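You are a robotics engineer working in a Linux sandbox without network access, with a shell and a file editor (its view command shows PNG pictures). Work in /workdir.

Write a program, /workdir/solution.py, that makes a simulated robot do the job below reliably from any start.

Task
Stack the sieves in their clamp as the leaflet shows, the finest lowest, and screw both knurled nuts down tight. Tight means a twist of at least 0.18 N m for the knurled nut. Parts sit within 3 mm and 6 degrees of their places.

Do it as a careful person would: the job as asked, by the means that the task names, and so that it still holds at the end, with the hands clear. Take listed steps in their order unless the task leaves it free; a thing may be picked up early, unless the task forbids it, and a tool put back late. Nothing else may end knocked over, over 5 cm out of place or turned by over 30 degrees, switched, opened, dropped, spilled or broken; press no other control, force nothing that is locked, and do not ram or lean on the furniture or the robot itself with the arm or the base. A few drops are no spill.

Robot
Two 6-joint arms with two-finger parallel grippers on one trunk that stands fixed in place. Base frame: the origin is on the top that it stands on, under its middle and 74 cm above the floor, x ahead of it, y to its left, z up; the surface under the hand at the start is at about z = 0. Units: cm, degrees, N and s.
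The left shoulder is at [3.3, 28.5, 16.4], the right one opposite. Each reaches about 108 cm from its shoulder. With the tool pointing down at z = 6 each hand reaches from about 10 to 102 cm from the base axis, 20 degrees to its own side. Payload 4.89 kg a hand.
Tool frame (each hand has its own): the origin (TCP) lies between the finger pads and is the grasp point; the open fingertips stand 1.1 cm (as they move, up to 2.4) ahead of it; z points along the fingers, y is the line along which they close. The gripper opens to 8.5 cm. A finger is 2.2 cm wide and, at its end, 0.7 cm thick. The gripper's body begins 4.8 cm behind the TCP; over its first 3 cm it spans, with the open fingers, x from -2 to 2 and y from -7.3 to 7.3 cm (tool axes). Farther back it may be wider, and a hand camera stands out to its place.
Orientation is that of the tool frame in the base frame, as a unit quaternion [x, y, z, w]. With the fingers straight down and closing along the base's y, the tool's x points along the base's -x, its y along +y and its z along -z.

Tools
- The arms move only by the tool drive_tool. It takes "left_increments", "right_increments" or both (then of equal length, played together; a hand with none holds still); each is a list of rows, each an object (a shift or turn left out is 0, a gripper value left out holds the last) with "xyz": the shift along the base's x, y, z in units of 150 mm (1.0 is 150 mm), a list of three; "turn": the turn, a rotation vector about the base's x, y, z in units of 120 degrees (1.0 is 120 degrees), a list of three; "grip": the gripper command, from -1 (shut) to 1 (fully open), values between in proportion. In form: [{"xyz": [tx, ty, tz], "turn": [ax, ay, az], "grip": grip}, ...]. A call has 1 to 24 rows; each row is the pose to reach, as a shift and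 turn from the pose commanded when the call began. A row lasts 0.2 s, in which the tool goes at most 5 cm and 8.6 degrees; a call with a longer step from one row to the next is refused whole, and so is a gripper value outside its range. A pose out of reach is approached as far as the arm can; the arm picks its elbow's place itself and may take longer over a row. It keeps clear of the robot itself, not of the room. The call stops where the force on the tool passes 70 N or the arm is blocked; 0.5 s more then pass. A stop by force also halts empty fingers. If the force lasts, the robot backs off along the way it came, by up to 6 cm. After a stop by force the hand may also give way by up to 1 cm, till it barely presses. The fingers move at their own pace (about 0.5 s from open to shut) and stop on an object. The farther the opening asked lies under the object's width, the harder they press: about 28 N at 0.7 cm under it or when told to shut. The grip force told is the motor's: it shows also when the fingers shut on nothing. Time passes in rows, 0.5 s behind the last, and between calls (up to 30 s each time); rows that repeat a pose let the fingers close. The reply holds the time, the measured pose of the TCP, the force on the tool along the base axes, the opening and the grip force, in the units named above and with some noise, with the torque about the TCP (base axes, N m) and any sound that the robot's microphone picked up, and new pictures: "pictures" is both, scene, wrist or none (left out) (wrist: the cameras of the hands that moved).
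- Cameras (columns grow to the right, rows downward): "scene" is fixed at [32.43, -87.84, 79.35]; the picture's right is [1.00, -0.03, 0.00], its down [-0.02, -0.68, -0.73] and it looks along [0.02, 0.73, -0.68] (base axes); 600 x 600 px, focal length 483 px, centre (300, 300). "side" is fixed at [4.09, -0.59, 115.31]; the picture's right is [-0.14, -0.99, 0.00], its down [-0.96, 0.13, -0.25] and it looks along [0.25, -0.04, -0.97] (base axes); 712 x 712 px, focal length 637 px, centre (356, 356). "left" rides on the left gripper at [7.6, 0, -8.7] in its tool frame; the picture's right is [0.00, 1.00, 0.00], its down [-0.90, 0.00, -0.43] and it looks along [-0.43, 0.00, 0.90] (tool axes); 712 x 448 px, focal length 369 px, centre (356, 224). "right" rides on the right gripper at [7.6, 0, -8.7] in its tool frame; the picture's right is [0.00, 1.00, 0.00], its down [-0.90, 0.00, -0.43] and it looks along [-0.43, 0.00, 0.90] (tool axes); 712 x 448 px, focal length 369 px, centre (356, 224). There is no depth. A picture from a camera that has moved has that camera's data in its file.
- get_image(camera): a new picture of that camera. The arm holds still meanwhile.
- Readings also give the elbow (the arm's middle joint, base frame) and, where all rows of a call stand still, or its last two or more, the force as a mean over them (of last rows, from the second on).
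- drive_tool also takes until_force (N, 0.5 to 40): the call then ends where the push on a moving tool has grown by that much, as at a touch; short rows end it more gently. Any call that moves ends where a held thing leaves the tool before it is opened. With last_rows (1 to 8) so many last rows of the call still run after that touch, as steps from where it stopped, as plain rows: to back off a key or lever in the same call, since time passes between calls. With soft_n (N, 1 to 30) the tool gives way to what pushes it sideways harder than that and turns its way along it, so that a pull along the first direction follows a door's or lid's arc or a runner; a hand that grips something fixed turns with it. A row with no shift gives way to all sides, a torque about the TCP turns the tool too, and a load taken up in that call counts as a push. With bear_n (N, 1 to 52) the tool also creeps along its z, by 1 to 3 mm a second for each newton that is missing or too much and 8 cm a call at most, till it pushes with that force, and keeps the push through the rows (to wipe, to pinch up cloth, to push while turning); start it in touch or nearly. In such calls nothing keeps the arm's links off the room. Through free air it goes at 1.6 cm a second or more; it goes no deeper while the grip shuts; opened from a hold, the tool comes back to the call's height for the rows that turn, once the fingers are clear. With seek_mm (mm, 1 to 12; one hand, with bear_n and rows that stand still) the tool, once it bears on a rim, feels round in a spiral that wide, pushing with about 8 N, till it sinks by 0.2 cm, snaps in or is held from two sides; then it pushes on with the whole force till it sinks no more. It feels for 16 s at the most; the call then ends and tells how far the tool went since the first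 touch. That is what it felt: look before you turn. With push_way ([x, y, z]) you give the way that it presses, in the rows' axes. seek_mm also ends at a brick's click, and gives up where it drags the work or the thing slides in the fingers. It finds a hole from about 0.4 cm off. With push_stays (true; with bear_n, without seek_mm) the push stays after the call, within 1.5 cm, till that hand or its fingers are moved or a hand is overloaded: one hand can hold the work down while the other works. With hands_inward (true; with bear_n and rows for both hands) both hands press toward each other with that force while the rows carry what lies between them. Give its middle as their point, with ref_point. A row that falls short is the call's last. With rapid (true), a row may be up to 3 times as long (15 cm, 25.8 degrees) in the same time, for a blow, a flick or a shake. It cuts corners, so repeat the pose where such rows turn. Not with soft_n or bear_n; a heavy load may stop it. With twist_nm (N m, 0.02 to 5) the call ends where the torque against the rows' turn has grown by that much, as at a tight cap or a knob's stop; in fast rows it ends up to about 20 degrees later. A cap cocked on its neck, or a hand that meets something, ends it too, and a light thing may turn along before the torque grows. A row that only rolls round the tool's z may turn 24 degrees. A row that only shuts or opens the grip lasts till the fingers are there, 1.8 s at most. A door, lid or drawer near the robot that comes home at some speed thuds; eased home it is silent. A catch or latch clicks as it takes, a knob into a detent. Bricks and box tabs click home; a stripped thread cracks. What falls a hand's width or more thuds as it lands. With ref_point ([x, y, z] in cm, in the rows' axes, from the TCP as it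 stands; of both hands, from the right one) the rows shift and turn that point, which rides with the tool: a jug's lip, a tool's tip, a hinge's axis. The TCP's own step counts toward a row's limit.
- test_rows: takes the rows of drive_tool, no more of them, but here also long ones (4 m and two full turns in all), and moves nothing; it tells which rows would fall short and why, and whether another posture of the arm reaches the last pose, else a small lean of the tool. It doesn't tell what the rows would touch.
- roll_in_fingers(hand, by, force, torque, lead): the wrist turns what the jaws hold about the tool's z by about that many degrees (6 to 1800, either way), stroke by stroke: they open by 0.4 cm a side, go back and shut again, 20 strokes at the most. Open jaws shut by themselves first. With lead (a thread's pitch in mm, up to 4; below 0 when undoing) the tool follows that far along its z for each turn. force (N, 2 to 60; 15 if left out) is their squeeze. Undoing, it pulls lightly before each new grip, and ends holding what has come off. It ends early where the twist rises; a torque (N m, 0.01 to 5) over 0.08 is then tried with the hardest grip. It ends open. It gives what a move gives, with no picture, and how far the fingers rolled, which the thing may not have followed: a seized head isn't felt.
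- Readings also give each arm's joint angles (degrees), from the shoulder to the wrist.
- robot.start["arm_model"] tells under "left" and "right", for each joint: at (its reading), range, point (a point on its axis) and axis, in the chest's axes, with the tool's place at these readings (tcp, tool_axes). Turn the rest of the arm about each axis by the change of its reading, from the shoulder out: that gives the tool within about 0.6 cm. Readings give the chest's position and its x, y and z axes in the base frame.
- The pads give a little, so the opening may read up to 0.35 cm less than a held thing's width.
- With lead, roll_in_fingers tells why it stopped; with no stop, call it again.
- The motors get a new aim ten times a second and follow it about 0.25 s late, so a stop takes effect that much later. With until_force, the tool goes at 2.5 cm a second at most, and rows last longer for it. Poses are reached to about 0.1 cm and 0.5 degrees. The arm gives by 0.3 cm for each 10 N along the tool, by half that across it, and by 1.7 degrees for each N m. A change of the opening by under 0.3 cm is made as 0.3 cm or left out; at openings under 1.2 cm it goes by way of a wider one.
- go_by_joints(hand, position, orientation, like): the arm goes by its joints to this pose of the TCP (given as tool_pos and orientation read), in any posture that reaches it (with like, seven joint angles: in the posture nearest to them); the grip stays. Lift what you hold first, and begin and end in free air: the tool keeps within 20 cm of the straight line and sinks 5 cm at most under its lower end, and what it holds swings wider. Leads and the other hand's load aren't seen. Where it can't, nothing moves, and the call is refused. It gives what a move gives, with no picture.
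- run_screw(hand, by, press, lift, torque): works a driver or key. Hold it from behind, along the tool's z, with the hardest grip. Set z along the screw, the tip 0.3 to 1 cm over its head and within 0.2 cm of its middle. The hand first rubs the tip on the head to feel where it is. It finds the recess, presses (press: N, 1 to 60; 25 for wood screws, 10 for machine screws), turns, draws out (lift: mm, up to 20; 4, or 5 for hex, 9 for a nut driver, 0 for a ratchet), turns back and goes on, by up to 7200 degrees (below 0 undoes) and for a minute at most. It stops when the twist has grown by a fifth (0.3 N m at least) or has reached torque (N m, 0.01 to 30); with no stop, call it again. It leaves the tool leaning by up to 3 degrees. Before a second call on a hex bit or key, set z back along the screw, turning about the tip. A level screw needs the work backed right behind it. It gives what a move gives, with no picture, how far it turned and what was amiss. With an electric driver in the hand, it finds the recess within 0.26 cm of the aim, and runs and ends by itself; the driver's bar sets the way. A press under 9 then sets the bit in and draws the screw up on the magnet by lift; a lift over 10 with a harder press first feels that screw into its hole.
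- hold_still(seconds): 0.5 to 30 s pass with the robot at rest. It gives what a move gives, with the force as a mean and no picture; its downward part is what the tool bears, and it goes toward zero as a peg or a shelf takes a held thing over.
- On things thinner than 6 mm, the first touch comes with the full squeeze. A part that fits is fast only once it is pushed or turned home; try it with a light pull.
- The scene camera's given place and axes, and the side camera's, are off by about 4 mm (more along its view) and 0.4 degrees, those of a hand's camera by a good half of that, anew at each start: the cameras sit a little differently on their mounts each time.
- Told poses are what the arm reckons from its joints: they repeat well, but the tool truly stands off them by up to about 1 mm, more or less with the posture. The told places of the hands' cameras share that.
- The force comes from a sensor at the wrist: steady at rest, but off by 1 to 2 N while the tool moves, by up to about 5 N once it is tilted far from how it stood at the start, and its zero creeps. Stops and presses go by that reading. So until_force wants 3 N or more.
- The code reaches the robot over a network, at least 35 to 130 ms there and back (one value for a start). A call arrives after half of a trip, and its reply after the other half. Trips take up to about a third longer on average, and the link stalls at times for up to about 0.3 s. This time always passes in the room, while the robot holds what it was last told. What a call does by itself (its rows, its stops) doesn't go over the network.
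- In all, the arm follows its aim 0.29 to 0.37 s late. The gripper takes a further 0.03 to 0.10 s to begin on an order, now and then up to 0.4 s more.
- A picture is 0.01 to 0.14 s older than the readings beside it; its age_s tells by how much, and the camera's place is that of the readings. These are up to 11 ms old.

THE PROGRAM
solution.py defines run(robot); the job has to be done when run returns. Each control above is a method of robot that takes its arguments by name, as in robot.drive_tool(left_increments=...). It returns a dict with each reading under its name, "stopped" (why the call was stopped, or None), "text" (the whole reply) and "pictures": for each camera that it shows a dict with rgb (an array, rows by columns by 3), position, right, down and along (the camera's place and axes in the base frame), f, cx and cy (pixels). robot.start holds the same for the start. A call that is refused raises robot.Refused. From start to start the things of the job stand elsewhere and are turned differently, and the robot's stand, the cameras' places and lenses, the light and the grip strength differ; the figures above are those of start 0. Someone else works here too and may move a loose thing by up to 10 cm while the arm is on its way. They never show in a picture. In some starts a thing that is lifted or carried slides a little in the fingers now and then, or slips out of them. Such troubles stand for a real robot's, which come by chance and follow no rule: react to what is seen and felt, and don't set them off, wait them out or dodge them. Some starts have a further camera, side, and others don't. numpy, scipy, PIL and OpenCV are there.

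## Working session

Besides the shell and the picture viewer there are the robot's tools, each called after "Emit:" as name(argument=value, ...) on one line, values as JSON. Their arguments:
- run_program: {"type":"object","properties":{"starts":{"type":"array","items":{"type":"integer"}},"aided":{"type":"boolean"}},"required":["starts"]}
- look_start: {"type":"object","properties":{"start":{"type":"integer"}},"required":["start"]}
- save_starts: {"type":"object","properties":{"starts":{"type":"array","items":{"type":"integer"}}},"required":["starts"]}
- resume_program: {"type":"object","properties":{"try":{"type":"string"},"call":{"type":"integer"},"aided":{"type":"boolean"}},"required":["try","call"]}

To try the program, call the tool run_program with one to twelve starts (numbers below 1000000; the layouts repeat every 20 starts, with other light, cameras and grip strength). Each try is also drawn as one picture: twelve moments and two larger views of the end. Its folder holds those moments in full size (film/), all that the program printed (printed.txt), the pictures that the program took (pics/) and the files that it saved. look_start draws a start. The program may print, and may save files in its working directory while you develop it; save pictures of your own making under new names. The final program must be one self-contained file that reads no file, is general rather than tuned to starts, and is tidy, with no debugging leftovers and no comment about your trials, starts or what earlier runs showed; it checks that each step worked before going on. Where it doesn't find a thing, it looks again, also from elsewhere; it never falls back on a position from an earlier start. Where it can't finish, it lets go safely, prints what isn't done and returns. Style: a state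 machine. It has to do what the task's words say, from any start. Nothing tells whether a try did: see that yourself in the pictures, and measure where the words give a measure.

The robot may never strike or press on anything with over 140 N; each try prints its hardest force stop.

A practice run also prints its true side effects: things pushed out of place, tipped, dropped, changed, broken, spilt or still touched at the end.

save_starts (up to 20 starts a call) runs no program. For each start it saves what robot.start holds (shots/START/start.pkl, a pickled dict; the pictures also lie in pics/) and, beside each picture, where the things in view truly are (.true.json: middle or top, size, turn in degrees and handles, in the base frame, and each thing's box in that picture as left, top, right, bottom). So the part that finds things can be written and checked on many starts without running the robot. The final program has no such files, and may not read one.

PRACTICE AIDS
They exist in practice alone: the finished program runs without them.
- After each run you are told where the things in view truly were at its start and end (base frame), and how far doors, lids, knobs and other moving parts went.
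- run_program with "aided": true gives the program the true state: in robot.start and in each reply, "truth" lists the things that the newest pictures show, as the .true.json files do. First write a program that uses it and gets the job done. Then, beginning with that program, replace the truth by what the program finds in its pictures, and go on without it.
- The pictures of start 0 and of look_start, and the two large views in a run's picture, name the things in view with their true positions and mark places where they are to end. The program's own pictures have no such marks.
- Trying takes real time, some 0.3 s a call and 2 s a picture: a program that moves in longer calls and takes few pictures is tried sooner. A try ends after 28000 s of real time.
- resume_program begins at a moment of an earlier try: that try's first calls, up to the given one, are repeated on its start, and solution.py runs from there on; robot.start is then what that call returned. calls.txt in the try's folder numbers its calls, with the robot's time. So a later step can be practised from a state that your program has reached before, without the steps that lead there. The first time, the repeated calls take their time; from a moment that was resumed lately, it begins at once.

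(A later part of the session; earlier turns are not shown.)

```bash
cd /workdir; cat src/c_see.py
```

```text
# ---------------------------------------------------------------- pictures and outlines

ANY, DARK, VIVID = range(3)  # what lies on the inner side of an edge
FAINT = 1.5  # grey levels a pixel; a weaker edge does not count


@dataclass(frozen=True)
class Camera:
    """A hand camera's place and axes in the tool frame, and the colour that the table has for it."""
    place: np.ndarray
    axes: np.ndarray
    table: np.ndarray
    matched: float = 0.0  # how well its picture of the fingers bore this out


NOMINAL = Camera(np.array([7.58, 0.0, -8.72]), Rotation.from_euler("zy", [90, -25.5], degrees=True).as_matrix(),
                 np.full(3, 150.0))


class View:
    """A hand camera's picture, placed by the tool's pose."""

    def __init__(self, picture, camera, tcp, tool, opening):
        self.rgb = np.asarray(picture["rgb"], np.float32)
        self.f, self.centre = picture["f"], np.array([picture["cx"], picture["cy"]]) - 0.5
        self.camera, self.tcp, self.tool, self.opening = camera, tcp, tool, opening
        self.eye, self.axes = tcp + tool @ camera.place, tool @ camera.axes

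    def project(self, points):
        seen = (points - self.eye) @ self.axes
        return self.centre + self.f * seen[..., :2] / np.maximum(seen[..., 2:], 0.5)

    def on_level(self, pixels, z):
        """Where the rays of these pixels meet a height."""
        rays = np.concatenate([(pixels - self.centre) / self.f, np.ones_like(pixels[..., :1])], -1) @ self.axes.T
        return self.eye + rays * (z - self.eye[2]) / np.minimum(rays[..., 2:], -0.05)

    @cached_property
    def open_to_view(self):
        """1 where the fingers hide nothing."""
        mask = np.zeros(self.rgb.shape[:2], np.float32)
        mask[3:-3, 3:-3] = 1
        y, z = self.opening / 2, tip_lead(self.opening)
        pad = [(1.2, y - 0.05, z + 0.1), (1.2, y + 0.85, z + 0.1), (1.2, y - 0.05, z - 3.9), (1.2, y + 1.7, z - 3.9)]
        links = [(1.5, y, z - 3.3), (1.5, y + 1.8, z - 3.0), (1.6, y + 4.2, z - 4.5), (1.6, y, z - 6), (1.6, y + 4.2, z - 6)]
        for corners, side in itertools.product((pad, links), (1, -1)):
            box = np.array([(sx * x, side * y, z) for x, y, z in corners for sx in (1, -1)])
            hull = cv2.convexHull(self.project(self.tcp + box @ self.tool.T).astype(np.float32))
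            cv2.fillConvexPoly(mask, np.round(hull).astype(np.int32), 0)
        return mask

    def table_colour(self):
        """The commonest bright colour in the part of the table that the robot works on."""
        rows, columns = np.mgrid[4:self.rgb.shape[0]:6, 4:self.rgb.shape[1]:6]
        spots = self.on_level(np.stack([columns, rows], -1).astype(float), 0)
        inside = (self.open_to_view[rows, columns] > 0) & (abs(spots[..., 0] - 28) < 18) & (abs(spots[..., 1]) < 58)
        colours = self.rgb[rows, columns][inside] + 1
        warmth = colours[:, 0] / colours[:, 2]
        return np.median(colours[(warmth >= np.quantile(warmth, 0.4)) & (warmth <= np.quantile(warmth, 0.8))], 0)

    @cached_property
    def balanced(self):
        """The picture in units of the table's colour."""
        image = cv2.GaussianBlur(self.rgb, (0, 0), 0.7) / self.camera.table.astype(np.float32)
        coarse = image[::6, ::6].reshape(-1, 3)
        table = coarse[(np.ptp(coarse, axis=1) < 0.06 * coarse.mean(1)) & (coarse.mean(1) > 0.5)]
        return image / np.float32(np.median(table) if len(table) > 200 else 1)

    @cached_property
    def chroma(self):
        """Two colour coordinates; the table's are zero."""
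        r, g, b = cv2.split(self.balanced)
        return np.dstack([r - g, (r + g - 2 * b) / 3**0.5])

    @cached_property
    def tint(self):
        """The chroma in a form that shade does not change."""
        return self.chroma / (self.balanced.sum(-1, keepdims=True) + 0.15)

    def hiding(self, *bodies):
        """The view's mask with the convex hulls of further sets of points blanked."""
        mask = self.open_to_view.copy()
        for points in bodies:
            hull = cv2.convexHull(np.clip(self.project(points), -9999, 9999).astype(np.float32))
            cv2.fillConvexPoly(mask, np.round(hull).astype(np.int32), 0)
        return mask

    @cached_property
    def slopes(self):
        """Gradients by column and by row of brightness, vividness and the two tints."""
        layers = np.dstack([150 * self.balanced.mean(-1), 160 * norm(self.chroma), 250 * self.tint])
        return [cv2.Sobel(layers, cv2.CV_32F, *order, scale=1 / 8) for order in ((1, 0), (0, 1))]

    def edge_strength(self, pixels, normals, inside):
        """How strong an edge of the given kind is at each pixel, across its outward normal."""
        across = sum(sample(slope, pixels) * normals[..., i, None] for i, slope in enumerate(self.slopes))
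        either = norm(across[..., [0, 2, 3]])
        return np.maximum(np.choose(inside, [either, across[..., 0], -across[..., 1]]), 0)


def sample(image, pixels):
    flat = pixels.reshape(-1, 1, 2).astype(np.float32)
    values = np.concatenate([cv2.remap(image, flat[i:i + 30000], None, cv2.INTER_LINEAR) for i in range(0, len(flat), 30000)])
    return values.reshape(pixels.shape[:-1] + image.shape[2:])


def edges(points, tangents, inside):
    """Edge points as rows of place, direction (anticlockwise round what they bound) and kind."""
    points = np.asarray(points, float).reshape(-1, 3)
    return np.column_stack([points, np.broadcast_to(tangents, points.shape), np.full(len(points), inside)])


def line(a, b, count, inside=ANY):
    return edges(np.linspace(a, b, count), np.subtract(b, a) / norm(np.subtract(b, a)), inside)


def arc(radius, z, eye=None, near=True, inside=ANY, centre=(0, 0), count=48, hollow=False):
    """A level circle; given the eye, only its part that faces the eye, or only the rest."""
    angles = np.arange(count) * 360 / count
    points = at_height(centre, z) + radius * unit(angles)
    keep = np.ones(count, bool) if eye is None else (dot(eye - points, unit(angles)) > 0) == near
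    return edges(points, unit(angles + (-90 if hollow else 90)), inside)[keep]


def flanks(radius, low, high, eye, count, inside=ANY, centre=(0, 0)):
    """The two straight sides of an upright cylinder."""
    towards = (eye - at_height(centre, 0))[:2]
    if norm(towards) < 1.3 * radius:
        return np.zeros((0, 7))
    half = np.degrees(np.arccos(radius / norm(towards)))
    left, right = (at_height(centre, 0) + radius * unit(bearing(towards) + s * half) for s in (1, -1))
    return np.vstack([line(left + low * UP, left + high * UP, count, inside),
                      line(right + high * UP, right + low * UP, count, inside)])


def can(radius, low, high, eye, inside=ANY, centre=(0, 0), count=48):
    """The silhouette of an upright cylinder."""
    return np.vstack([arc(radius, high, eye, False, inside, centre, count), arc(radius, low, eye, True, inside, centre, count)])


def posed(shape, origin, axes=np.eye(3)):
    """An outline with its own frame put at this place."""
    def outline(eye):
        rows = shape((eye - origin) @ axes)
        return np.column_stack([origin + rows[:, :3] @ axes.T, rows[:, 3:6] @ axes.T, rows[:, 6]])

    return outline


def rectangle(half, z, count):
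    corners = [np.array([sx * half[0], sy * half[1], z]) for sx, sy in ((1, 1), (-1, 1), (-1, -1), (1, -1))]
    return np.vstack([line(a + 0.06 * (b - a), b + 0.06 * (a - b), max(4, int(count * norm(b - a) / 4 / sum(half))))
                      for a, b in zip(corners, corners[1:] + corners[:1])])


@dataclass
class Fit:
    """Where a body stands, and the share of its outline that was in view and that was found there."""
    origin: np.ndarray
    axes: np.ndarray
    in_view: float = 0.0
    found: float = 0.0

    @property
    def angle(self):
        return bearing(self.axes[:, 0])

    @property
    def lean(self):
        return np.degrees(np.arccos(min(self.axes[2, 2], 1.0)))


def level_axes(angle):
    return np.stack([unit(angle), unit(angle + 90.0), UP], -1)


def leaned(axes, about_x, about_y):
    return axes @ Rotation.from_rotvec([about_x, about_y, 0], degrees=True).as_matrix()


def projected(view, outline, origin, axes):
    points = origin[..., None, :] + outline[:, :3] @ np.swapaxes(axes, -1, -2)
    pixels = view.project(points)
    along = view.project(points + 0.02 * outline[:, 3:6] @ np.swapaxes(axes, -1, -2)) - pixels
    along /= norm(along)[..., None] + 1e-9
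    return points, pixels, np.stack([-along[..., 1], along[..., 0]], -1)


def best_shift(view, shape, origin, axes, shifts, turns=(0.0,), mask=None):
    """The shift and level turn at which an outline lies best on the picture's edges."""
    outline = shape((view.eye - origin) @ axes)
    mask = view.open_to_view if mask is None else mask
    best = (-1.0, origin, axes)
    for turn, batch in itertools.product(turns, np.array_split(shifts, len(shifts) // 300 + 1)):
        turned = level_axes(turn) @ axes
        _, pixels, normals = projected(view, outline, origin + batch, turned)
        strength = view.edge_strength(pixels, normals, outline[:, 6].astype(int))
        shown = sample(mask, pixels)
        score = (shown * strength / (strength + 6)).sum(1) / (shown.sum(1) + 0.25 * len(outline))
        if score.max() > best[0]:
            best = (score.max(), origin + batch[score.argmax()], turned)
    return best[1:]


def refine(view, shape, origin, axes, spread, reaches=(4, 3, 2, 1.5), mask=None):
    """Fit an outline to the picture's edges; spread holds how far each shift and turn (body axes) is in doubt."""
    mask = view.open_to_view if mask is None else mask
    scale = np.array(spread, float) * [1, 1, 1, *[np.pi / 180] * 3]
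    moved = np.zeros(6)
    for reach in reaches:
        outline = shape((view.eye - origin) @ axes)
        points, pixels, normals = projected(view, outline, origin, axes)
        steps = np.arange(-reach - 1, reach + 1.01, 0.25)
        profile = view.edge_strength(pixels[:, None] + steps[:, None] * normals[:, None], normals[:, None],
                                     outline[:, 6:].astype(int))
        profile = cv2.GaussianBlur(profile.astype(np.float32), (9, 1), 1.8, borderType=cv2.BORDER_REPLICATE)
        peaks = (profile[:, 1:-1] >= profile[:, :-2]) & (profile[:, 1:-1] > profile[:, 2:])
        rated = peaks * np.sqrt(profile[:, 1:-1]) * np.exp(-0.5 * (steps[1:-1] / reach) ** 2)
        offset, strength = steps[1:-1][rated.argmax(1)], (peaks * profile[:, 1:-1])[np.arange(len(rated)), rated.argmax(1)]
        shown = sample(mask, pixels) > 0.99
        motions = [np.broadcast_to(a, points.shape) for a in axes.T] + [np.cross(a, points - origin) for a in axes.T]
        jacobian = np.stack([dot(view.project(points + 1e-3 * m) - pixels, normals) * 1e3 for m in motions], 1) * scale
        step = np.zeros(6)
        for _ in range(5):
            weight = shown * strength / (strength + 4) / (1 + ((offset - jacobian @ step) / (0.35 * reach)) ** 2) ** 2
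            step = np.linalg.solve(jacobian.T * weight @ jacobian + np.eye(6), jacobian.T @ (weight * offset) - moved)
        moved += step
        origin = origin + axes @ (step * scale)[:3]
        axes = axes @ Rotation.from_rotvec((step * scale)[3:]).as_matrix()
    on_edge = (abs(offset - jacobian @ step) < 0.6 + 0.02 * view.f / norm(view.eye - origin)) & (strength > FAINT)
    return Fit(origin, axes, shown.mean(), (shown & on_edge).sum() / max(shown.sum(), 1))


def fit_place(view, outline, guess, reach, step, reaches, mask):
    """Fit a round outline whose height is known."""
    start = best_shift(view, outline, guess, np.eye(3), grid(reach, step), mask=mask)
    return refine(view, outline, *start, (0.2, 0.2, 0, 0, 0, 0), reaches, mask)


def fit_height(view, outline, guess, axes):
    """Fit an outline that can only have gone down or a little up."""
    start = best_shift(view, outline, guess, axes, np.arange(-1.0, 0.6, 0.04)[:, None] * UP)
    return refine(view, outline, *start, (0.03, 0.03, 0.3, 0, 0, 0), (2, 1.5))


FINGER_EDGES = (  # of the open finger on the picture's left, in the tool frame
    ((-1.07, -4.27, -2.4), (-1.07, -4.27, 0.2), 14, DARK), ((-0.57, -4.245, 1.0), (0.63, -4.245, 1.0), 10, DARK),
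    ((1.13, -4.36, 0.7), (1.13, -4.84, 0.71), 8, DARK), ((0.73, -5.61, -1.19), (0.73, -5.62, -2.19), 10, DARK),
    ((1.38, -5.53, -3.67), (1.38, -5.98, -3.83), 8, DARK), ((1.13, -4.42, -2.5), (1.13, -4.42, 0.4), 12, ANY),
    ((1.13, -4.9, -2.67), (1.13, -4.55, -2.69), 6, ANY))


def fingers_outline(eye):
    """Both open fingers, measured from the camera's nominal place."""
    place, flip = NOMINAL.place, np.array([1, -1, 1])
    return np.vstack([line(a - place, b - place, count, inside) for a, b, count, inside in FINGER_EDGES]
                     + [line(b * flip - place, a * flip - place, count, inside) for a, b, count, inside in FINGER_EDGES])


def fitted_camera(picture, table):
    """The camera's mount as the open fingers in its picture show it."""
    view = View(picture, NOMINAL, np.zeros(3), np.eye(3), OPEN)
    frame = np.pad(np.ones(np.array(view.rgb.shape[:2]) - 6, np.float32), 3)
    shifts = grid(0.8, 0.1)[:, None] + np.arange(-0.6, 0.7, 0.2)[:, None] * UP
    origin, axes = best_shift(view, fingers_outline, NOMINAL.place, np.eye(3), shifts.reshape(-1, 3), mask=frame)
    fit = refine(view, fingers_outline, origin, axes, (0.5, 0.5, 0.5, 0.25, 0.25, 0.25), (5, 3, 2, 1.5), frame)
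    return Camera(NOMINAL.place + (NOMINAL.place - fit.origin) @ fit.axes, fit.axes.T @ NOMINAL.axes, table, fit.found)


def grid(reach, step):
    """Level shifts up to a reach, the shortest first."""
    line_up = np.arange(-round(reach / step), round(reach / step) + 1) * step
    shifts = np.array([(x, y, 0.0) for x in line_up for y in line_up])
    return shifts[np.argsort(norm(shifts), kind="stable")][:(norm(shifts) <= reach + step / 2).sum()]


def sieve_outline(eye):
    return np.vstack([can(CUP.radius, SPIGOT, CUP.height, eye, VIVID, count=72),
                      arc(BORE, CUP.height, 9 * eye, True, VIVID, count=72, hollow=True)])


def sieve_rim_outline(eye):
    """What shows of a sieve in the stack."""
    return np.vstack([arc(CUP.radius, CUP.height, eye, False, VIVID, count=72),
                      flanks(CUP.radius, SPIGOT + 0.2, CUP.height - 0.2, eye, 8, VIVID),
                      arc(BORE, CUP.height, 9 * eye, True, VIVID, count=96, hollow=True)])


def pan_outline(eye):
    """From afar only the rim shows, as one bright line; from close by the wall's foot does too."""
    if norm(eye) > 28:
        return np.vstack([arc(CUP.radius, CUP.height, count=60), arc(BORE, CUP.height, inside=DARK, count=60)])
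    return np.vstack([arc(CUP.radius, CUP.height, count=60), arc(BORE, CUP.height, count=60),
                      arc(CUP.radius, 0.75, eye, True, count=60), arc(BORE, 0.71, eye, False, count=40)])


def pan_rim_outline(eye):
    """What shows of the pan in the ring: its silhouette and the gleam on its near edge."""
    return np.vstack([can(CUP.radius, SPIGOT, CUP.height, eye, count=60), arc(2.71, CUP.height, 0.6 * eye, True, DARK, count=60)])


def lid_outline(eye):
    return np.vstack([can(CUP.radius, SPIGOT, LID_TOP, eye), can(KNOB, LID_TOP, SHAPES["lid"].height, eye, DARK)])


def washer_outline(eye):
    shape = SHAPES["washer"]
    return np.vstack([can(shape.radius, 0.1, shape.height, eye, DARK), arc(HOLE, shape.height, eye * 99, count=16)])


def nut_outline(eye):
    shape = SHAPES["nut"]
    return np.vstack([can(shape.radius, COLLAR, shape.height, eye, VIVID), arc(HOLE - 0.03, shape.height, count=16)])


def bar_outline(eye):
    """The top face; a hole counts for more, the more squarely it is seen."""
    shape = SHAPES["bar"]
    holes = [arc(HOLE + 0.02, shape.height, centre=(x, 0), count=int(40 * (eye[2] / norm(eye - (x, 0, 0))) ** 2) + 4) for x in (SPAN, -SPAN)]
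    return np.vstack([rectangle((BAR_HALF, shape.radius), shape.height, 70), *holes])


OUTLINES = {**{name: sieve_outline for name in SIEVES}, "pan": pan_outline, "lid": lid_outline,
            "washer": washer_outline, "nut": nut_outline, "bar": bar_outline}


def ring_outline(eye):
    return np.vstack([can(RING, BASE_TOP, RING_TOP, eye, DARK, count=72),
                      arc(BORE, RING_TOP, eye, True, DARK, hollow=True), arc(BORE, BASE_TOP, eye, False, DARK, hollow=True)])


def stud_outline(eye, x):
    return np.vstack([arc(STUD, STUD_TOP - 0.1, eye, False, centre=(x, 0), count=24),
                      flanks(STUD, SHOULDER + 0.3, STUD_TOP - 0.2, eye, 10, centre=(x, 0))])


def tip_outline(eye):
    """The end face of a stud, darker than the thread under it."""
    return np.vstack([arc(STUD + 0.015, 0, eye, True, DARK, count=28), arc(STUD + 0.015, 0, eye, False, count=20)])


def clamp_outline(eye, stack_top=0.0, barred=False):
    """The clamp without what the stack and the bar hide of it."""
    parts = [ring_outline(eye), rectangle(BASE_HALF, BASE_TOP, 90)]
    for x in (SPAN, -SPAN):
        parts += [flanks(POST, BASE_TOP + 1, SHOULDER - 0.3, eye, 14, centre=(x, 0))] + [stud_outline(eye, x)] * (not barred)
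    outline, bar = np.vstack(parts), SHAPES["bar"]
    screens = FAR_AWAY + [prism((0, 0), stack_top, CUP.radius, bottom=RING_TOP)] * (stack_top > RING_TOP)
    screens += [prism((0, 0), SHOULDER + bar.height, half=(BAR_HALF, bar.radius), bottom=SHOULDER)] * barred
    sight = np.linspace(outline[:, :3], eye, 60, axis=1)[:, 1:]
    outline = outline[prism_gap(np.pad(sight, ((0, 0), (0, 0), (0, 1))), screens) > 0.05]
    return np.vstack([outline] + [rectangle((BAR_HALF, bar.radius), SHOULDER + bar.height, 70)] * barred)


def tipped(lean):
    """The clamp's origin and axes, tipped over a long edge toward its y, in the frame in which it stood."""
    axes, edge = leaned(np.eye(3), -lean, 0), np.array([0, BASE_HALF[1], BASE_TOP * (lean > 90)])
    return np.array([0, edge[1] + edge[2], 0]) - axes @ edge, axes


def fallen_posts(heights):
    """Points of a fallen clamp's posts, in the frame in which it stood."""
    origin, axes = tipped(LYING)
    return origin + np.array([(x, 0, z) for x in (SPAN, -SPAN) for z in heights]) @ axes.T


def fallen_outline(eye):
    """A fallen clamp in the frame in which it stood: its posts, and the face of its base that shows best."""
    def own(eye):
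        side = posed(lambda _: rectangle((BASE_HALF[0], 0.76), 0, 50), np.array([0, -BASE_HALF[1], 1.04]), leaned(np.eye(3), 90, 0))
        posts = [flanks(radius, low, high, eye, count, centre=(x, 0)) for x in (SPAN, -SPAN)
                 for radius, low, high, count in ((POST, 5, SHOULDER - 0.3, 18), (STUD, SHOULDER + 0.3, STUD_TOP - 0.2, 5))]
        return np.vstack([rectangle(BASE_HALF, BASE_TOP, 40) if eye[2] > 14 else side(eye), *posts])

    return posed(own, *tipped(LYING))(eye)
```

```bash
cd /workdir; cat src/d_find.py; cat dev/harness.py; cat dev/env.py; cat dev/edit.py
```

```text
# ---------------------------------------------------------------- finding things

HUES = {"red": 27, "orange": 52, "nut": 74, "yellow": 82, "green": 173, "teal": -136, "blue": -104, "purple": -73}
GREY_HUE = -105  # of bare metal, against the table's colour
BENCH = (np.array([-4.0, -72.0]), np.array([59.0, 60.0]))  # where loose parts can lie
LABEL_HALF, LABEL_SPAN = 28, (1.15, 2.0)  # degrees round the wall, heights on it
LEAFLET_HALF, LEAFLET_DEPTH = 21.0, 19.3
CELL = 0.2


def layer(view, name):
    """How much each pixel is of a colour, is bare metal, or is bright."""
    if name == "light":
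        return np.log(view.balanced.mean(-1) + 0.05)
    hue = HUES.get(name, GREY_HUE)
    along, aside = (view.tint @ unit(np.float32(angle))[:2] for angle in (hue, hue + 90))
    if name == "grey":
        return np.clip((along - 0.015) / 0.025, 0, 1) * (norm(view.tint) < 0.12)
    least = 0.11 if name in ("blue", "purple", "teal") else 0.06
    return np.clip((along - least) / 0.05, 0, 1) * np.clip(3 - abs(aside) / (0.085 * abs(along) + 0.003), 0, 1)


class Plan:
    """A view laid flat on a patch of the table, for averaging its layers over rings round each place."""

    def __init__(self, view, low, high):
        self.view = view
        x, y = np.meshgrid(*(np.arange(a - 4.4, b + 4.4, CELL) for a, b in zip(low, high)), indexing="ij")
        self.places = np.dstack([x, y, 0 * x])
        self.inside = (x >= low[0]) & (x <= high[0]) & (y >= low[1]) & (y <= high[1])
        self.levels, self.layers = {}, {}

    def mean(self, name, z, inner, outer):
        if name not in self.layers:
            self.layers[name] = layer(self.view, name).astype(np.float32)
        if z not in self.levels:
            self.levels[z] = self.view.project(self.places + z * UP).astype(np.float32)
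        shown = cv2.remap(self.view.open_to_view, self.levels[z], None, cv2.INTER_NEAREST)
        values = cv2.remap(self.layers[name], self.levels[z], None, cv2.INTER_LINEAR) * shown
        steps = np.arange(-round(outer / CELL), round(outer / CELL) + 1) * CELL
        radius = np.hypot(steps, steps[:, None])
        ring = ((radius >= inner) & (radius <= outer)).astype(np.float32)
        total, share = (cv2.filter2D(image, -1, ring / ring.sum()) for image in (values, shown))
        return np.where(share > 0.5, total / np.maximum(share, 0.5), np.nan)

    def likeness(self, kind):
        """From 0 to 1, how much each place looks like this kind of thing."""
        mean = self.mean
        if kind in SIEVES:
            tests = [mean(kind, 2.6, 2.45, 2.75), 1.5 * (1 - mean(kind, 2.6, 3.4, 4.2))]
        elif kind == "nut":
            tests = [mean(kind, 1.6, 0.6, 1.3), 1.6 - 2 * mean(kind, 1.6, 2.0, 2.7)]
        elif kind == "washer":
            tests = [(mean("light", 1.0, 1.7, 2.2) - mean("light", 1.0, 0.5, 1.0)) / 0.8, 1.5 * (1 - mean("grey", 1.0, 1.7, 2.5))]
        elif kind == "lid":
            tests = [(mean("light", 1.0, 1.8, 2.6) - mean("light", 2.6, 0, 0.9)) / 0.6, mean("grey", 1.0, 1.5, 2.6),
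                     1.5 * (1 - mean("grey", 1.0, 3.5, 4.3))]
        elif kind == "pan":
            tests = [mean("grey", 2.6, 0, 2.0), mean("grey", 2.6, 2.2, 2.7), 1.5 * (1 - mean("grey", 2.6, 3.4, 4.2)),
                     2 + (mean("light", 2.6, 0, 0.9) - mean("light", 2.6, 1.8, 2.7)) / 0.35]
        elif kind == "hole":
            tests = [(mean("light", 1.4, 0.7, 1.1) - mean("light", 1.4, 0, 0.3)) / 0.9, mean("grey", 1.4, 0.7, 1.1)]
        else:
            ring = mean("light", 2.6, 2.55, 3.0)
            tests = [(mean("light", 1.6, 0.5, 1.8) - ring) / 0.8, (mean("light", 1.6, 3.7, 4.4) - ring) / 0.8,
                     1.5 * mean("grey", 1.6, 3.7, 4.4)]
        return np.clip(np.nan_to_num(np.minimum.reduce(tests)), 0, 1) * self.inside + 0.01 * np.nan_to_num(tests[0])

    def seeds(self, kind, count):
        """The likeliest places, well apart."""
        score, seeds = self.likeness(kind), []
        while len(seeds) < count and score.max() > 0.42:
            row, column = np.unravel_index(score.argmax(), score.shape)
            seeds.append((self.places[row, column], min(score.max(), 1.0)))
            cv2.circle(score, (int(column), int(row)), int((4.5 if kind in STACK else 2.3) / CELL), 0, -1)
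        return seeds


def fallen_seeds(view, count):
    """The likeliest places and angles of a fallen clamp: two grey strips with bare table beside them."""
    grey, posts = layer(view, "grey").astype(np.float32) * view.open_to_view, fallen_posts(np.linspace(7, 19, 5))
    places = np.dstack(np.meshgrid(*map(np.arange, *BENCH, (0.8, 0.8)), [0])).reshape(-1, 1, 3)
    seeds = []
    for angle in np.arange(0.0, 360, 4):
        on, left, right = (sample(grey, view.project(places + (posts + [x, 0, 0]) @ level_axes(angle).T)).mean(1)
                           for x in (0, 1.8, -1.8))
        score = on - np.maximum(left, right)
        seeds.append((places[score.argmax(), 0], angle, score.max()))
    return sorted((seed for seed in seeds if seed[2] > 0.5), key=lambda seed: -seed[2])[:count]


def fit_on_table(view, shape, origin, angle, reach, turns=(0.0,)):
    origin, axes = best_shift(view, shape, origin, level_axes(angle), grid(reach, 0.15 if reach < 1.3 else 0.25), turns)
    return refine(view, shape, origin, axes, (0.5, 0.5, 0, 0, 0, 3 * (len(turns) > 1)), (3, 2, 1.5))


def sightings(view, plan, kind):
    """Things of this kind standing on the table in a view, as pairs of fit and merit."""
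    if kind == "bar":
        holes = plan.seeds("hole", 14)
        tries = [(fit_on_table(view, bar_outline, (a + b) / 2, bearing(b - a), 0.3, (-1, 0, 1)), min(p, q))
                 for (a, p), (b, q) in itertools.combinations(holes, 2) if abs(norm(a - b) - 2 * SPAN) < 0.6]
    elif kind == "clamp":
        rings = [(fit_on_table(view, ring_outline, seed, 0.0, 0.6), like) for seed, like in plan.seeds("ring", 2)]
        tries = [(fit_on_table(view, clamp_outline, ring.origin, 0.0, 0.1, np.arange(0, 180, 1.5)), like)
                 for ring, like in rings if ring.found > 0.5]
    elif kind == "fallen":
        tries = [(fit_on_table(view, fallen_outline, seed, angle, 3.5, (-2, -1, 0, 1, 2)), like)
                 for seed, angle, like in fallen_seeds(view, 2)]
    else:
        tries = [(fit_on_table(view, OUTLINES[kind], seed, 0.0, 1.8 if kind in STACK else 0.9), like)
                 for seed, like in plan.seeds(kind, 2 if kind in SIEVES else 4)]
    return [(fit, like * fit.found * fit.in_view) for fit, like in tries if fit.found > 0.42 and fit.in_view > 0.5]


def label_bearing(view, origin, axes):
    """Which way a sieve's label faces, about its own axis, or None where the view does not show it."""
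    angles = np.arange(0.0, 360)
    wall = CUP.radius * unit(angles)[:, None] + np.linspace(*LABEL_SPAN, 7)[:, None] * UP
    pixels = view.project(origin + wall @ axes.T)
    sight = (view.eye - origin) @ axes - wall[:, 0]
    shown = (dot(sight, unit(angles)) > 0.14 * norm(sight)) & (sample(view.open_to_view, pixels).min(1) > 0.99)
    white = np.log(np.sort(sample(view.balanced, pixels).min(-1), 1)[:, 3:].mean(1) + 0.1)

    def mean(first, last):
        turns = [np.roll(np.where(shown, white, np.nan), -i) for i in range(first, last + 1)]
        return np.mean(turns, 0)

    rise = np.nan_to_num(np.minimum(mean(1, 2) - mean(-2, -1), 1.3 * (mean(1, 12) - mean(-8, -1))))
    fall = np.nan_to_num(np.minimum(mean(-2, -1) - mean(1, 2), 1.3 * (mean(-12, -1) - mean(1, 8))))
    sharp = np.nan_to_num(abs(mean(1, 1) - mean(-1, -1)))
    ends = np.roll(rise * (1 + sharp), LABEL_HALF) + np.roll(fall * (1 + sharp), -LABEL_HALF)
    return angles[ends.argmax()] if ends.max() > 0.24 else None


def leaflet_prisms(views):
    """The leaflet, a sloping sheet behind the parts, as a flight of steps."""
    x, y = np.meshgrid(np.arange(34, 74, 0.5), np.arange(-70, 60, 0.5), indexing="ij")
    places, votes, shown = np.dstack([x, y, np.full_like(x, 0.5)]), 0, 0
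    for view in views:
        pixels = view.project(places)
        mask = sample(view.open_to_view, pixels)
        votes = votes + mask * np.clip(norm(sample(cv2.blur(view.tint, (3, 3)), pixels)) / 0.008 - 2.4, -1, 1)
        shown = shown + mask
    paper = (votes / (shown + 0.3)).astype(np.float32)
    near = np.dstack(np.meshgrid(np.arange(-16, 16.1, 0.5), np.arange(-28, 28.1, 0.5), [0], indexing="ij"))
    best = (-np.inf, None, None)
    for angle in np.arange(-24.0, 25, 1.5):
        deep, wide = dot(near, unit(angle)), abs(dot(near, unit(angle + 90)))
        pattern = np.where((deep > 0) & (wide < LEAFLET_HALF), 1, -1) * (abs(deep) < 4) * (wide < LEAFLET_HALF + 4)
        score = cv2.filter2D(paper, -1, pattern.astype(np.float32), borderType=cv2.BORDER_CONSTANT)
        if score.max() > best[0]:
            best = (score.max(), places[np.unravel_index(score.argmax(), score.shape)], angle)
    _, foot, angle = best
    steps = (0, 1.2, 2.4, 4, 6, 9, 12, 15.3)
    return [prism(foot + unit(angle) * (a + LEAFLET_DEPTH) / 2, 0.8 + 1.73 * b, 0, ((LEAFLET_DEPTH - a) / 2, LEAFLET_HALF + 0.7), angle)
            for a, b in zip(steps, steps[1:])]




# ================= development harness (not part of the final program)
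import pickle as _pickle, time as _time, traceback as _tb
np.set_printoptions(precision=2,suppress=True,linewidth=200)
_R=[None]
class _Recorder:
    def __init__(s, robot, limit):
        s._r=robot; s._t0=_time.time(); s._limit=limit; s._hard=0; s._t=0
        s.Refused=robot.Refused; s.start=robot.start; s._n=0
        s._f=open('log.pkl','wb'); s._dump('start',{},robot.start); s._g=open('trace.txt','w'); s._s=open('states.pkl','wb')
    def _dump(s,name,k,r):
        if isinstance(r,dict):
            r=dict(r); r['pictures']={c:{a:b for a,b in p.items() if a!='rgb'} for c,p in (r.get('pictures') or {}).items()}
        _pickle.dump((s._n,name,k,r,_time.time()-s._t0),s._f); s._f.flush()
    def note(s,*a):
        print(f'[{s._n} {s._t:.0f}s]',*a,file=s._g,flush=True)
    def __getattr__(s,name):
        f=getattr(s._r,name)
        def call(**k):
            if _time.time()-s._t0>s._limit or s._hard>5: raise SystemExit('guard')
            s._n+=1
            try: r=f(**k)
            except s._r.Refused as e:
                s._dump(name,k,'REFUSED '+str(e)); s.note('REFUSED',e); raise
            s._dump(name,k,r); s._t=r.get('time_s',s._t)
            if 'until_force' in k: s._stop=r.get('stopped')
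            if r.get('stopped') and 'as much as was asked' not in r['stopped']: s.note('   stop:',r['stopped'][:90])
            if name=='test_rows' and 'short' in r['text']: s.note('   test:',r['text'][:150])
            if r.get('stopped') and 'limit' in r['stopped']: s._hard+=1
            return r
        return call
def _plain(o):
    if isinstance(o,Arm): return dict(side=o.side,load=_plain(o.load),camera=_plain(o.camera))
    if isinstance(o,(list,tuple)): return [_plain(x) for x in o]
    if isinstance(o,(Part,Hold,Move,Fit,Scene,Camera)): return {k:_plain(v) for k,v in vars(o).items()}
    return o
def _trace(name):
    f=getattr(Job,name)
    def g(self):
        R=_R[0]; m=self.move
        R.note(name.upper(),(self.scene.to_do() or ['-'])[0], '' if m is None or name not in('grasp',) else f'{m.arm.side} pick {m.pick} place {m.place} {m.heading} part {m.part.origin} {m.part.angle}')
        _pickle.dump((R._n,name,_plain(self.scene),_plain(m),{k:_plain(a) for k,a in self.arms.items()}),R._s); R._s.flush()
        try: return f(self)
        except Setback as e: R.note('SETBACK',e); raise
    setattr(Job,name,g)
if _QUICK:
    def _noscrew(self):
        self.move.arm.let_go(); self.move.taken=False; self.scene.placed.append(('nut',self.move.place)); self.move.arm.rise(CLEAR); return self.approach
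    Job.screw=_noscrew
for _n in _STATES:
    if hasattr(Job,_n): _trace(_n)
def _spy(cls,name,show):
    f=getattr(cls,name,None)
    if f is None: return
    def g(self,*a,**k):
        r=f(self,*a,**k)
        try: _R[0].note('   '+name,show(self,r,*a))
        except Exception as e: _R[0].note('   '+name,'spy failed',e)
        return r
    setattr(cls,name,g)
def _f(f): return None if f is None else f'{f.origin} a{f.angle:.1f} lean{f.lean:.1f} v{f.in_view:.2f} f{f.found:.2f}'
_spy(Scene,'refit_clamp',lambda s,r,*a:f'{r:.2f} {_f(s.clamp)}')
_spy(Scene,'stud_tip',lambda s,r,v,x,*a:f'{x} {r[0]-s.seat("bar",x,STUD_TOP) if r else None}')
_spy(Scene,'rim',lambda s,r,*a:f'{(r-s.seat("pan",0,r[2]))[:2]}')
_spy(Scene,'part_at_seat',lambda s,r,v,k,x:None if r is None else f'{k} {r.origin-s.seat(k,x)} lean{r.lean:.1f} f{r.found:.2f}')
_spy(Scene,'take_stock',lambda s,r,*a:f'missing {s.missing()} '+' '.join(f'{p.kind}:{p.merit:.2f}' for p in s.loose))
_spy(Hold,'measure',lambda s,r,v:f'{s.offset} tilt {s.tilt:.1f} a {s.angle}')
_spy(Job,'underside',lambda s,r,*a:f'{s.move.part.kind} {r-SEATS[s.move.part.kind]:.2f} at {s.move.arm.pose()} stop {bool(_R[0]._stop)}')
_fh=fit_height
def fit_height(v,o,g,a):
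    r=_fh(v,o,g,a)
    if o is nut_outline: _R[0].note('   nut z %.2f f%.2f'%(r.origin[2],r.found))
    return r
_fc=fitted_camera
def fitted_camera(*a):
    r=_fc(*a); _R[0].note('   camera',r.place,'%.2f'%r.matched); return r
_run=run
def run(robot):
    rec=_R[0]=_Recorder(robot,_LIMIT)
    try: _run(rec)
    except SystemExit as e: print('EXIT',e)
    except Exception: print(_tb.format_exc()[-900:])
    import resource; print('%d MB'%(resource.getrusage(resource.RUSAGE_SELF).ru_maxrss/1024),end=' ')
    print('real %d s, sim %d s, %d calls'%(_time.time()-rec._t0,rec._t,rec._n))
import sys,os,glob,time; sys.path[:0]=['/workdir','/workdir/dev']
from logs import *; from mont import mont; from truth import truth,start
for _f in sorted(glob.glob('/workdir/src/*.py')): exec(compile(open(_f).read(),_f,'exec'))
np.set_printoptions(precision=2,suppress=True,linewidth=170)
def mkview(c,p,r,mount=None):
    return View(p,mount or NOMINAL,np.array(r[c+'_tool_pos']),Rotation.from_quat(r[c+'_orientation']).as_matrix(),r[c+'_grip_width'])
def key(n):
    if n=='sieve clamp': return 'clamp'
    for k in SHAPES:
        if k in n.split(): return k
def draw(view,items,box=None,zoom=3):
    im=view.rgb.astype(np.uint8); x0,y0,x1,y1=box or (0,0,712,448); x0=max(0,int(x0));y0=max(0,int(y0))
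    im=cv2.resize(im[y0:int(y1),x0:int(x1)],None,fx=zoom,fy=zoom,interpolation=cv2.INTER_CUBIC)
    for shape,f in items:
        o=shape((view.eye-f.origin)@f.axes); _,px,n=projected(view,o,f.origin,f.axes)
        for q,k in zip(px,o[:,6]): cv2.circle(im,tuple(np.round((q+0.5-[x0,y0])*zoom-0.5).astype(int).tolist()),1,[(255,0,0),(0,255,255),(255,0,255),(0,255,0)][int(k)],-1)
    return im
DATA=sorted(glob.glob('/workdir/runs/00[78]_*'))
def dataset():
    """per run: list of (n,side,view,truth things)"""
    for run in DATA:
        S=list(shots(run)); M={}
        for c in('left','right'):
            n,cc,p,r=[x for x in S if x[1]==c and x[3][c+'_tool_pos'][0]<40 and x[0]>0][0]; M[c]=fitted_camera(p,mkview(c,p,r).table_colour())
        yield run,[(n,c,mkview(c,p,r,M[c]),r['truth']) for n,c,p,r in S if n>0]
def origin_of(t): return at_height(t['centre'],t['foot_top_z'][0])


def states(run):
    out=[]
    with open(f'{run}/states.pkl','rb') as f:
        while True:
            try: out.append(pickle.load(f))
            except (EOFError,pickle.UnpicklingError): return out
def _part(d): return Part(**{k:v for k,v in d.items() if k in Part.__dataclass_fields__})
def restore(run,n,name=None):
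    """the job as it stood at the last state that began at or before call n"""
    S=[s for s in states(run) if s[0]<=n and name in (None,s[1])][-1]; L={x[0]:x[3] for x in log(run)}
    class R: start=[L[i] for i in range(S[0]+1) if isinstance(L[i],dict) and 'time_s' in L[i]][-1]
    job=Job(R); sc=job.scene
    for k,v in S[2].items(): setattr(sc,k,v)
    sc.clamp=Fit(**sc.clamp) if sc.clamp else None; sc.loose=[_part(d) for d in sc.loose]; sc.placed=[tuple(p) for p in sc.placed]
    for side,d in S[4].items():
        a=job.arms[side]; a.camera=Camera(**d['camera'])
        if d['load']: a.load=Hold(**{**d['load'],'part':_part(d['load']['part'])})
    if S[3]:
        m=dict(S[3]); m['arm']=job.arms[m['arm']['side']]; m['part']=m['arm'].load.part if m['arm'].load else next((p for p in sc.loose if norm(p.origin-m['part']['origin'])<1e-6),_part(m['part'])); job.move=Move(**m)
    return job
def view_at(run,n,job=None):
    (k,c,p,r),=list(shots(run,[n]))[:1]
    job=job or restore(run,n)
    return mkview(c,p,r,job.arms[c].camera)
def true_scene(s):
    T=truth(s); sc=Scene(); cl=[t for t in T if t['name']=='sieve clamp'][0]
    sc.clamp=Fit(at_height(cl['centre'],0),level_axes(float(cl['yaw'])))
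    sc.loose=[Part(key(t['name']),at_height(t['centre'],0),float(t['yaw']) if key(t['name'])=='bar' else t['yaw']-90. if key(t['name']) in SIEVES else None,1.0) for t in T if key(t['name']) not in (None,'clamp')]
    lf=[t for t in T if t['name']=='leaflet'][0]; a=lf['yaw']+90.; foot=at_height(lf['centre'],0)-unit(a)*LEAFLET_DEPTH/2
    steps=(0,1.2,2.4,4,6,9,12,15.3)
    sc.leaflet=[prism(foot+unit(a)*(p+LEAFLET_DEPTH)/2,0.8+1.73*q,0,((LEAFLET_DEPTH-p)/2,LEAFLET_HALF+0.7),a) for p,q in zip(steps,steps[1:])]
    return sc
def sub(path, old, new):
    s=open(path).read(); assert s.count(old)==1,(path,old[:60],s.count(old)); open(path,'w').write(s.replace(old,new))
def between(path, a, b, new):
    s=open(path).read(); i=s.index(a); j=s.index(b,i) if b else len(s); open(path,'w').write(s[:i]+new+s[j:])
A,B,C,D,E,F,G,H=[f'/workdir/src/{n}.py' for n in 'a_head b_kin c_see d_find e_arm f_scene g_plan h_job'.split()]
```

```bash
cd /workdir; ls runs | tail -30; cat dev/logs.py; cat runs/022_start14/trace.txt | head -70; grep -n -i "hardest\|blocked" -r runs/022_start14/*.txt | head
```

```text
018_start55
018_start56
018_start58
018_start59
019_start100
019_start101
019_start102
019_start103
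019_start104
019_start105
019_start108
019_start109
019_start111
019_start113
019_start115
019_start117
020_start14
021_start14
022_start0
022_start14
022_start21
022_start26
022_start32
022_start34
022_start42
022_start47
022_start5
022_start54
022_start63
022_start9
import pickle,os,glob,numpy as np
from PIL import Image
from scipy.spatial.transform import Rotation as Rot
def log(run):
    out=[]
    with open(f'{run}/log.pkl','rb') as f:
        while True:
            try: out.append(pickle.load(f))
            except (EOFError,pickle.UnpicklingError): return out
def shots(run,only=None):
    """(n, side, picture with rgb, reply) for each hand picture"""
    files={c:sorted(glob.glob(f'{run}/pics/*_{c}.png'),key=lambda f:int(os.path.basename(f).split('_')[0])) for c in('left','right')}
    idx={'left':0,'right':0}
    for n,name,k,r,t in log(run):
        if isinstance(r,dict):
            for c,p in r['pictures'].items():
                if c in idx:
                    idx[c]+=1
                    if only is not None and n not in only: continue
                    p=dict(p); p['rgb']=np.array(Image.open(files[c][idx[c]-1]).convert('RGB')); yield n,c,p,r
[0 0s] WAKE pan 
[2 3s] SURVEY pan 
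[4 5s]    camera [ 7.52 -0.26 -8.74] 1.00
[6 8s]    camera [ 7.77  0.14 -8.78] 1.00
[12 16s]    take_stock missing [] washer:2.44 pan:2.24 washer:1.94 green:1.91 blue:1.73 yellow:1.70 nut:1.68 orange:1.60 lid:1.55 red:1.18 purple:1.07 teal:1.07 nut:0.70 bar:0.49
[14 22s]    take_stock missing [] washer:2.93 pan:2.69 washer:2.44 green:2.30 yellow:2.20 blue:2.17 lid:1.92 nut:1.68 red:1.61 orange:1.60 teal:1.45 purple:1.42 nut:0.70 bar:0.49
[16 29s]    take_stock missing [] washer:2.93 pan:2.69 washer:2.44 green:2.30 yellow:2.20 blue:2.17 red:2.15 purple:1.96 lid:1.92 teal:1.76 nut:1.68 orange:1.60 nut:1.04 bar:0.49
[18 35s]    take_stock missing [] washer:3.39 washer:2.90 green:2.70 pan:2.69 red:2.57 purple:2.23 yellow:2.20 nut:2.19 blue:2.17 lid:1.92 orange:1.86 teal:1.76 nut:1.41 bar:0.49
[20 42s]    take_stock missing [] washer:3.89 washer:3.29 pan:3.14 green:2.94 blue:2.63 yellow:2.63 red:2.57 lid:2.35 orange:2.31 purple:2.23 nut:2.19 teal:1.76 nut:1.41 bar:0.49
[20 42s] APPROACH pan 
[20 42s] HOVER pan 
[24 52s] GRASP pan left pick [35.26  6.25  2.99 15.    0.  ] place None None part [35.26  6.25  0.  ] 221.0
[29 62s] SET_ASIDE pan 
[31 66s]    measure [-0.05 -0.01  3.  ] tilt -0.1 a 206.0
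[35 75s] APPROACH pan 
[35 75s] RAISE_CLAMP pan 
[37 79s]    stop: stopped in row 10 (left hand): the arm was blocked (hand on something outside); the comman
[37 79s] SETBACK the left arm was stopped: stopped in row 10 (left hand): the arm was blocked (hand on something outside); the commanded pose is now the measured one
[37 79s] RECOVER pan 
[37 79s] WAKE pan 
[39 82s] SURVEY pan 
[49 95s]    take_stock missing [] washer:2.46 pan:2.28 washer:1.96 green:1.89 blue:1.79 lid:1.64 yellow:1.63 nut:1.63 orange:1.35 red:1.23 teal:1.06 purple:1.03 nut:0.69 bar:0.49
[49 95s] APPROACH pan 
[49 95s] RAISE_CLAMP pan 
[53 107s]    stop: stopped in row 13 (left hand): the arm was blocked (hand on something outside); the comman
[53 107s] SETBACK the left arm was stopped: stopped in row 13 (left hand): the arm was blocked (hand on something outside); the commanded pose is now the measured one
[53 107s] RECOVER pan 
[53 107s] WAKE pan 
[55 110s] SURVEY pan 
[65 123s]    take_stock missing [] washer:2.43 pan:2.15 washer:1.95 green:1.90 blue:1.77 yellow:1.67 nut:1.60 lid:1.56 orange:1.38 red:1.21 teal:1.07 purple:1.06 nut:0.67 bar:0.43
[65 123s] APPROACH pan 
[65 123s] RAISE_CLAMP pan 
[69 135s]    stop: stopped in row 13 (left hand): the arm was blocked (hand on something outside); the comman
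[69 135s] SETBACK the left arm was stopped: stopped in row 13 (left hand): the arm was blocked (hand on something outside); the commanded pose is now the measured one
[69 135s] RECOVER pan 
[69 135s] WAKE pan 
[71 138s] SURVEY pan 
[81 151s]    take_stock missing [] washer:2.42 pan:2.25 washer:1.90 green:1.86 blue:1.76 yellow:1.72 nut:1.61 lid:1.58 orange:1.37 red:1.21 purple:1.10 teal:1.04 nut:0.69 bar:0.47
[81 151s] APPROACH pan 
[81 151s] RAISE_CLAMP pan 
[85 163s]    stop: stopped in row 13 (left hand): the arm was blocked (hand on something outside); the comman
[85 163s] SETBACK the left arm was stopped: stopped in row 13 (left hand): the arm was blocked (hand on something outside); the commanded pose is now the measured one
[85 163s] RECOVER pan 
[85 163s] WAKE pan 
[87 166s] SURVEY pan 
[87 166s] GIVE_UP pan 
runs/022_start14/printed.txt:1:setback: the left arm was stopped: stopped in row 10 (left hand): the arm was blocked (hand on something outside); the commanded pose is now the measured one
runs/022_start14/printed.txt:2:setback: the left arm was stopped: stopped in row 13 (left hand): the arm was blocked (hand on something outside); the commanded pose is now the measured one
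runs/022_start14/printed.txt:3:setback: the left arm was stopped: stopped in row 13 (left hand): the arm was blocked (hand on something outside); the commanded pose is now the measured one
runs/022_start14/printed.txt:4:setback: the left arm was stopped: stopped in row 13 (left hand): the arm was blocked (hand on something outside); the commanded pose is now the measured one
runs/022_start14/trace.txt:17:[37 79s]    stop: stopped in row 10 (left hand): the arm was blocked (hand on something outside); the comman
runs/022_start14/trace.txt:18:[37 79s] SETBACK the left arm was stopped: stopped in row 10 (left hand): the arm was blocked (hand on something outside); the commanded pose is now the measured one
runs/022_start14/trace.txt:25:[53 107s]    stop: stopped in row 13 (left hand): the arm was blocked (hand on something outside); the comman
runs/022_start14/trace.txt:26:[53 107s] SETBACK the left arm was stopped: stopped in row 13 (left hand): the arm was blocked (hand on something outside); the commanded pose is now the measured one
runs/022_start14/trace.txt:33:[69 135s]    stop: stopped in row 13 (left hand): the arm was blocked (hand on something outside); the comman
runs/022_start14/trace.txt:34:[69 135s] SETBACK the left arm was stopped: stopped in row 13 (left hand): the arm was blocked (hand on something outside); the commanded pose is now the measured one
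```

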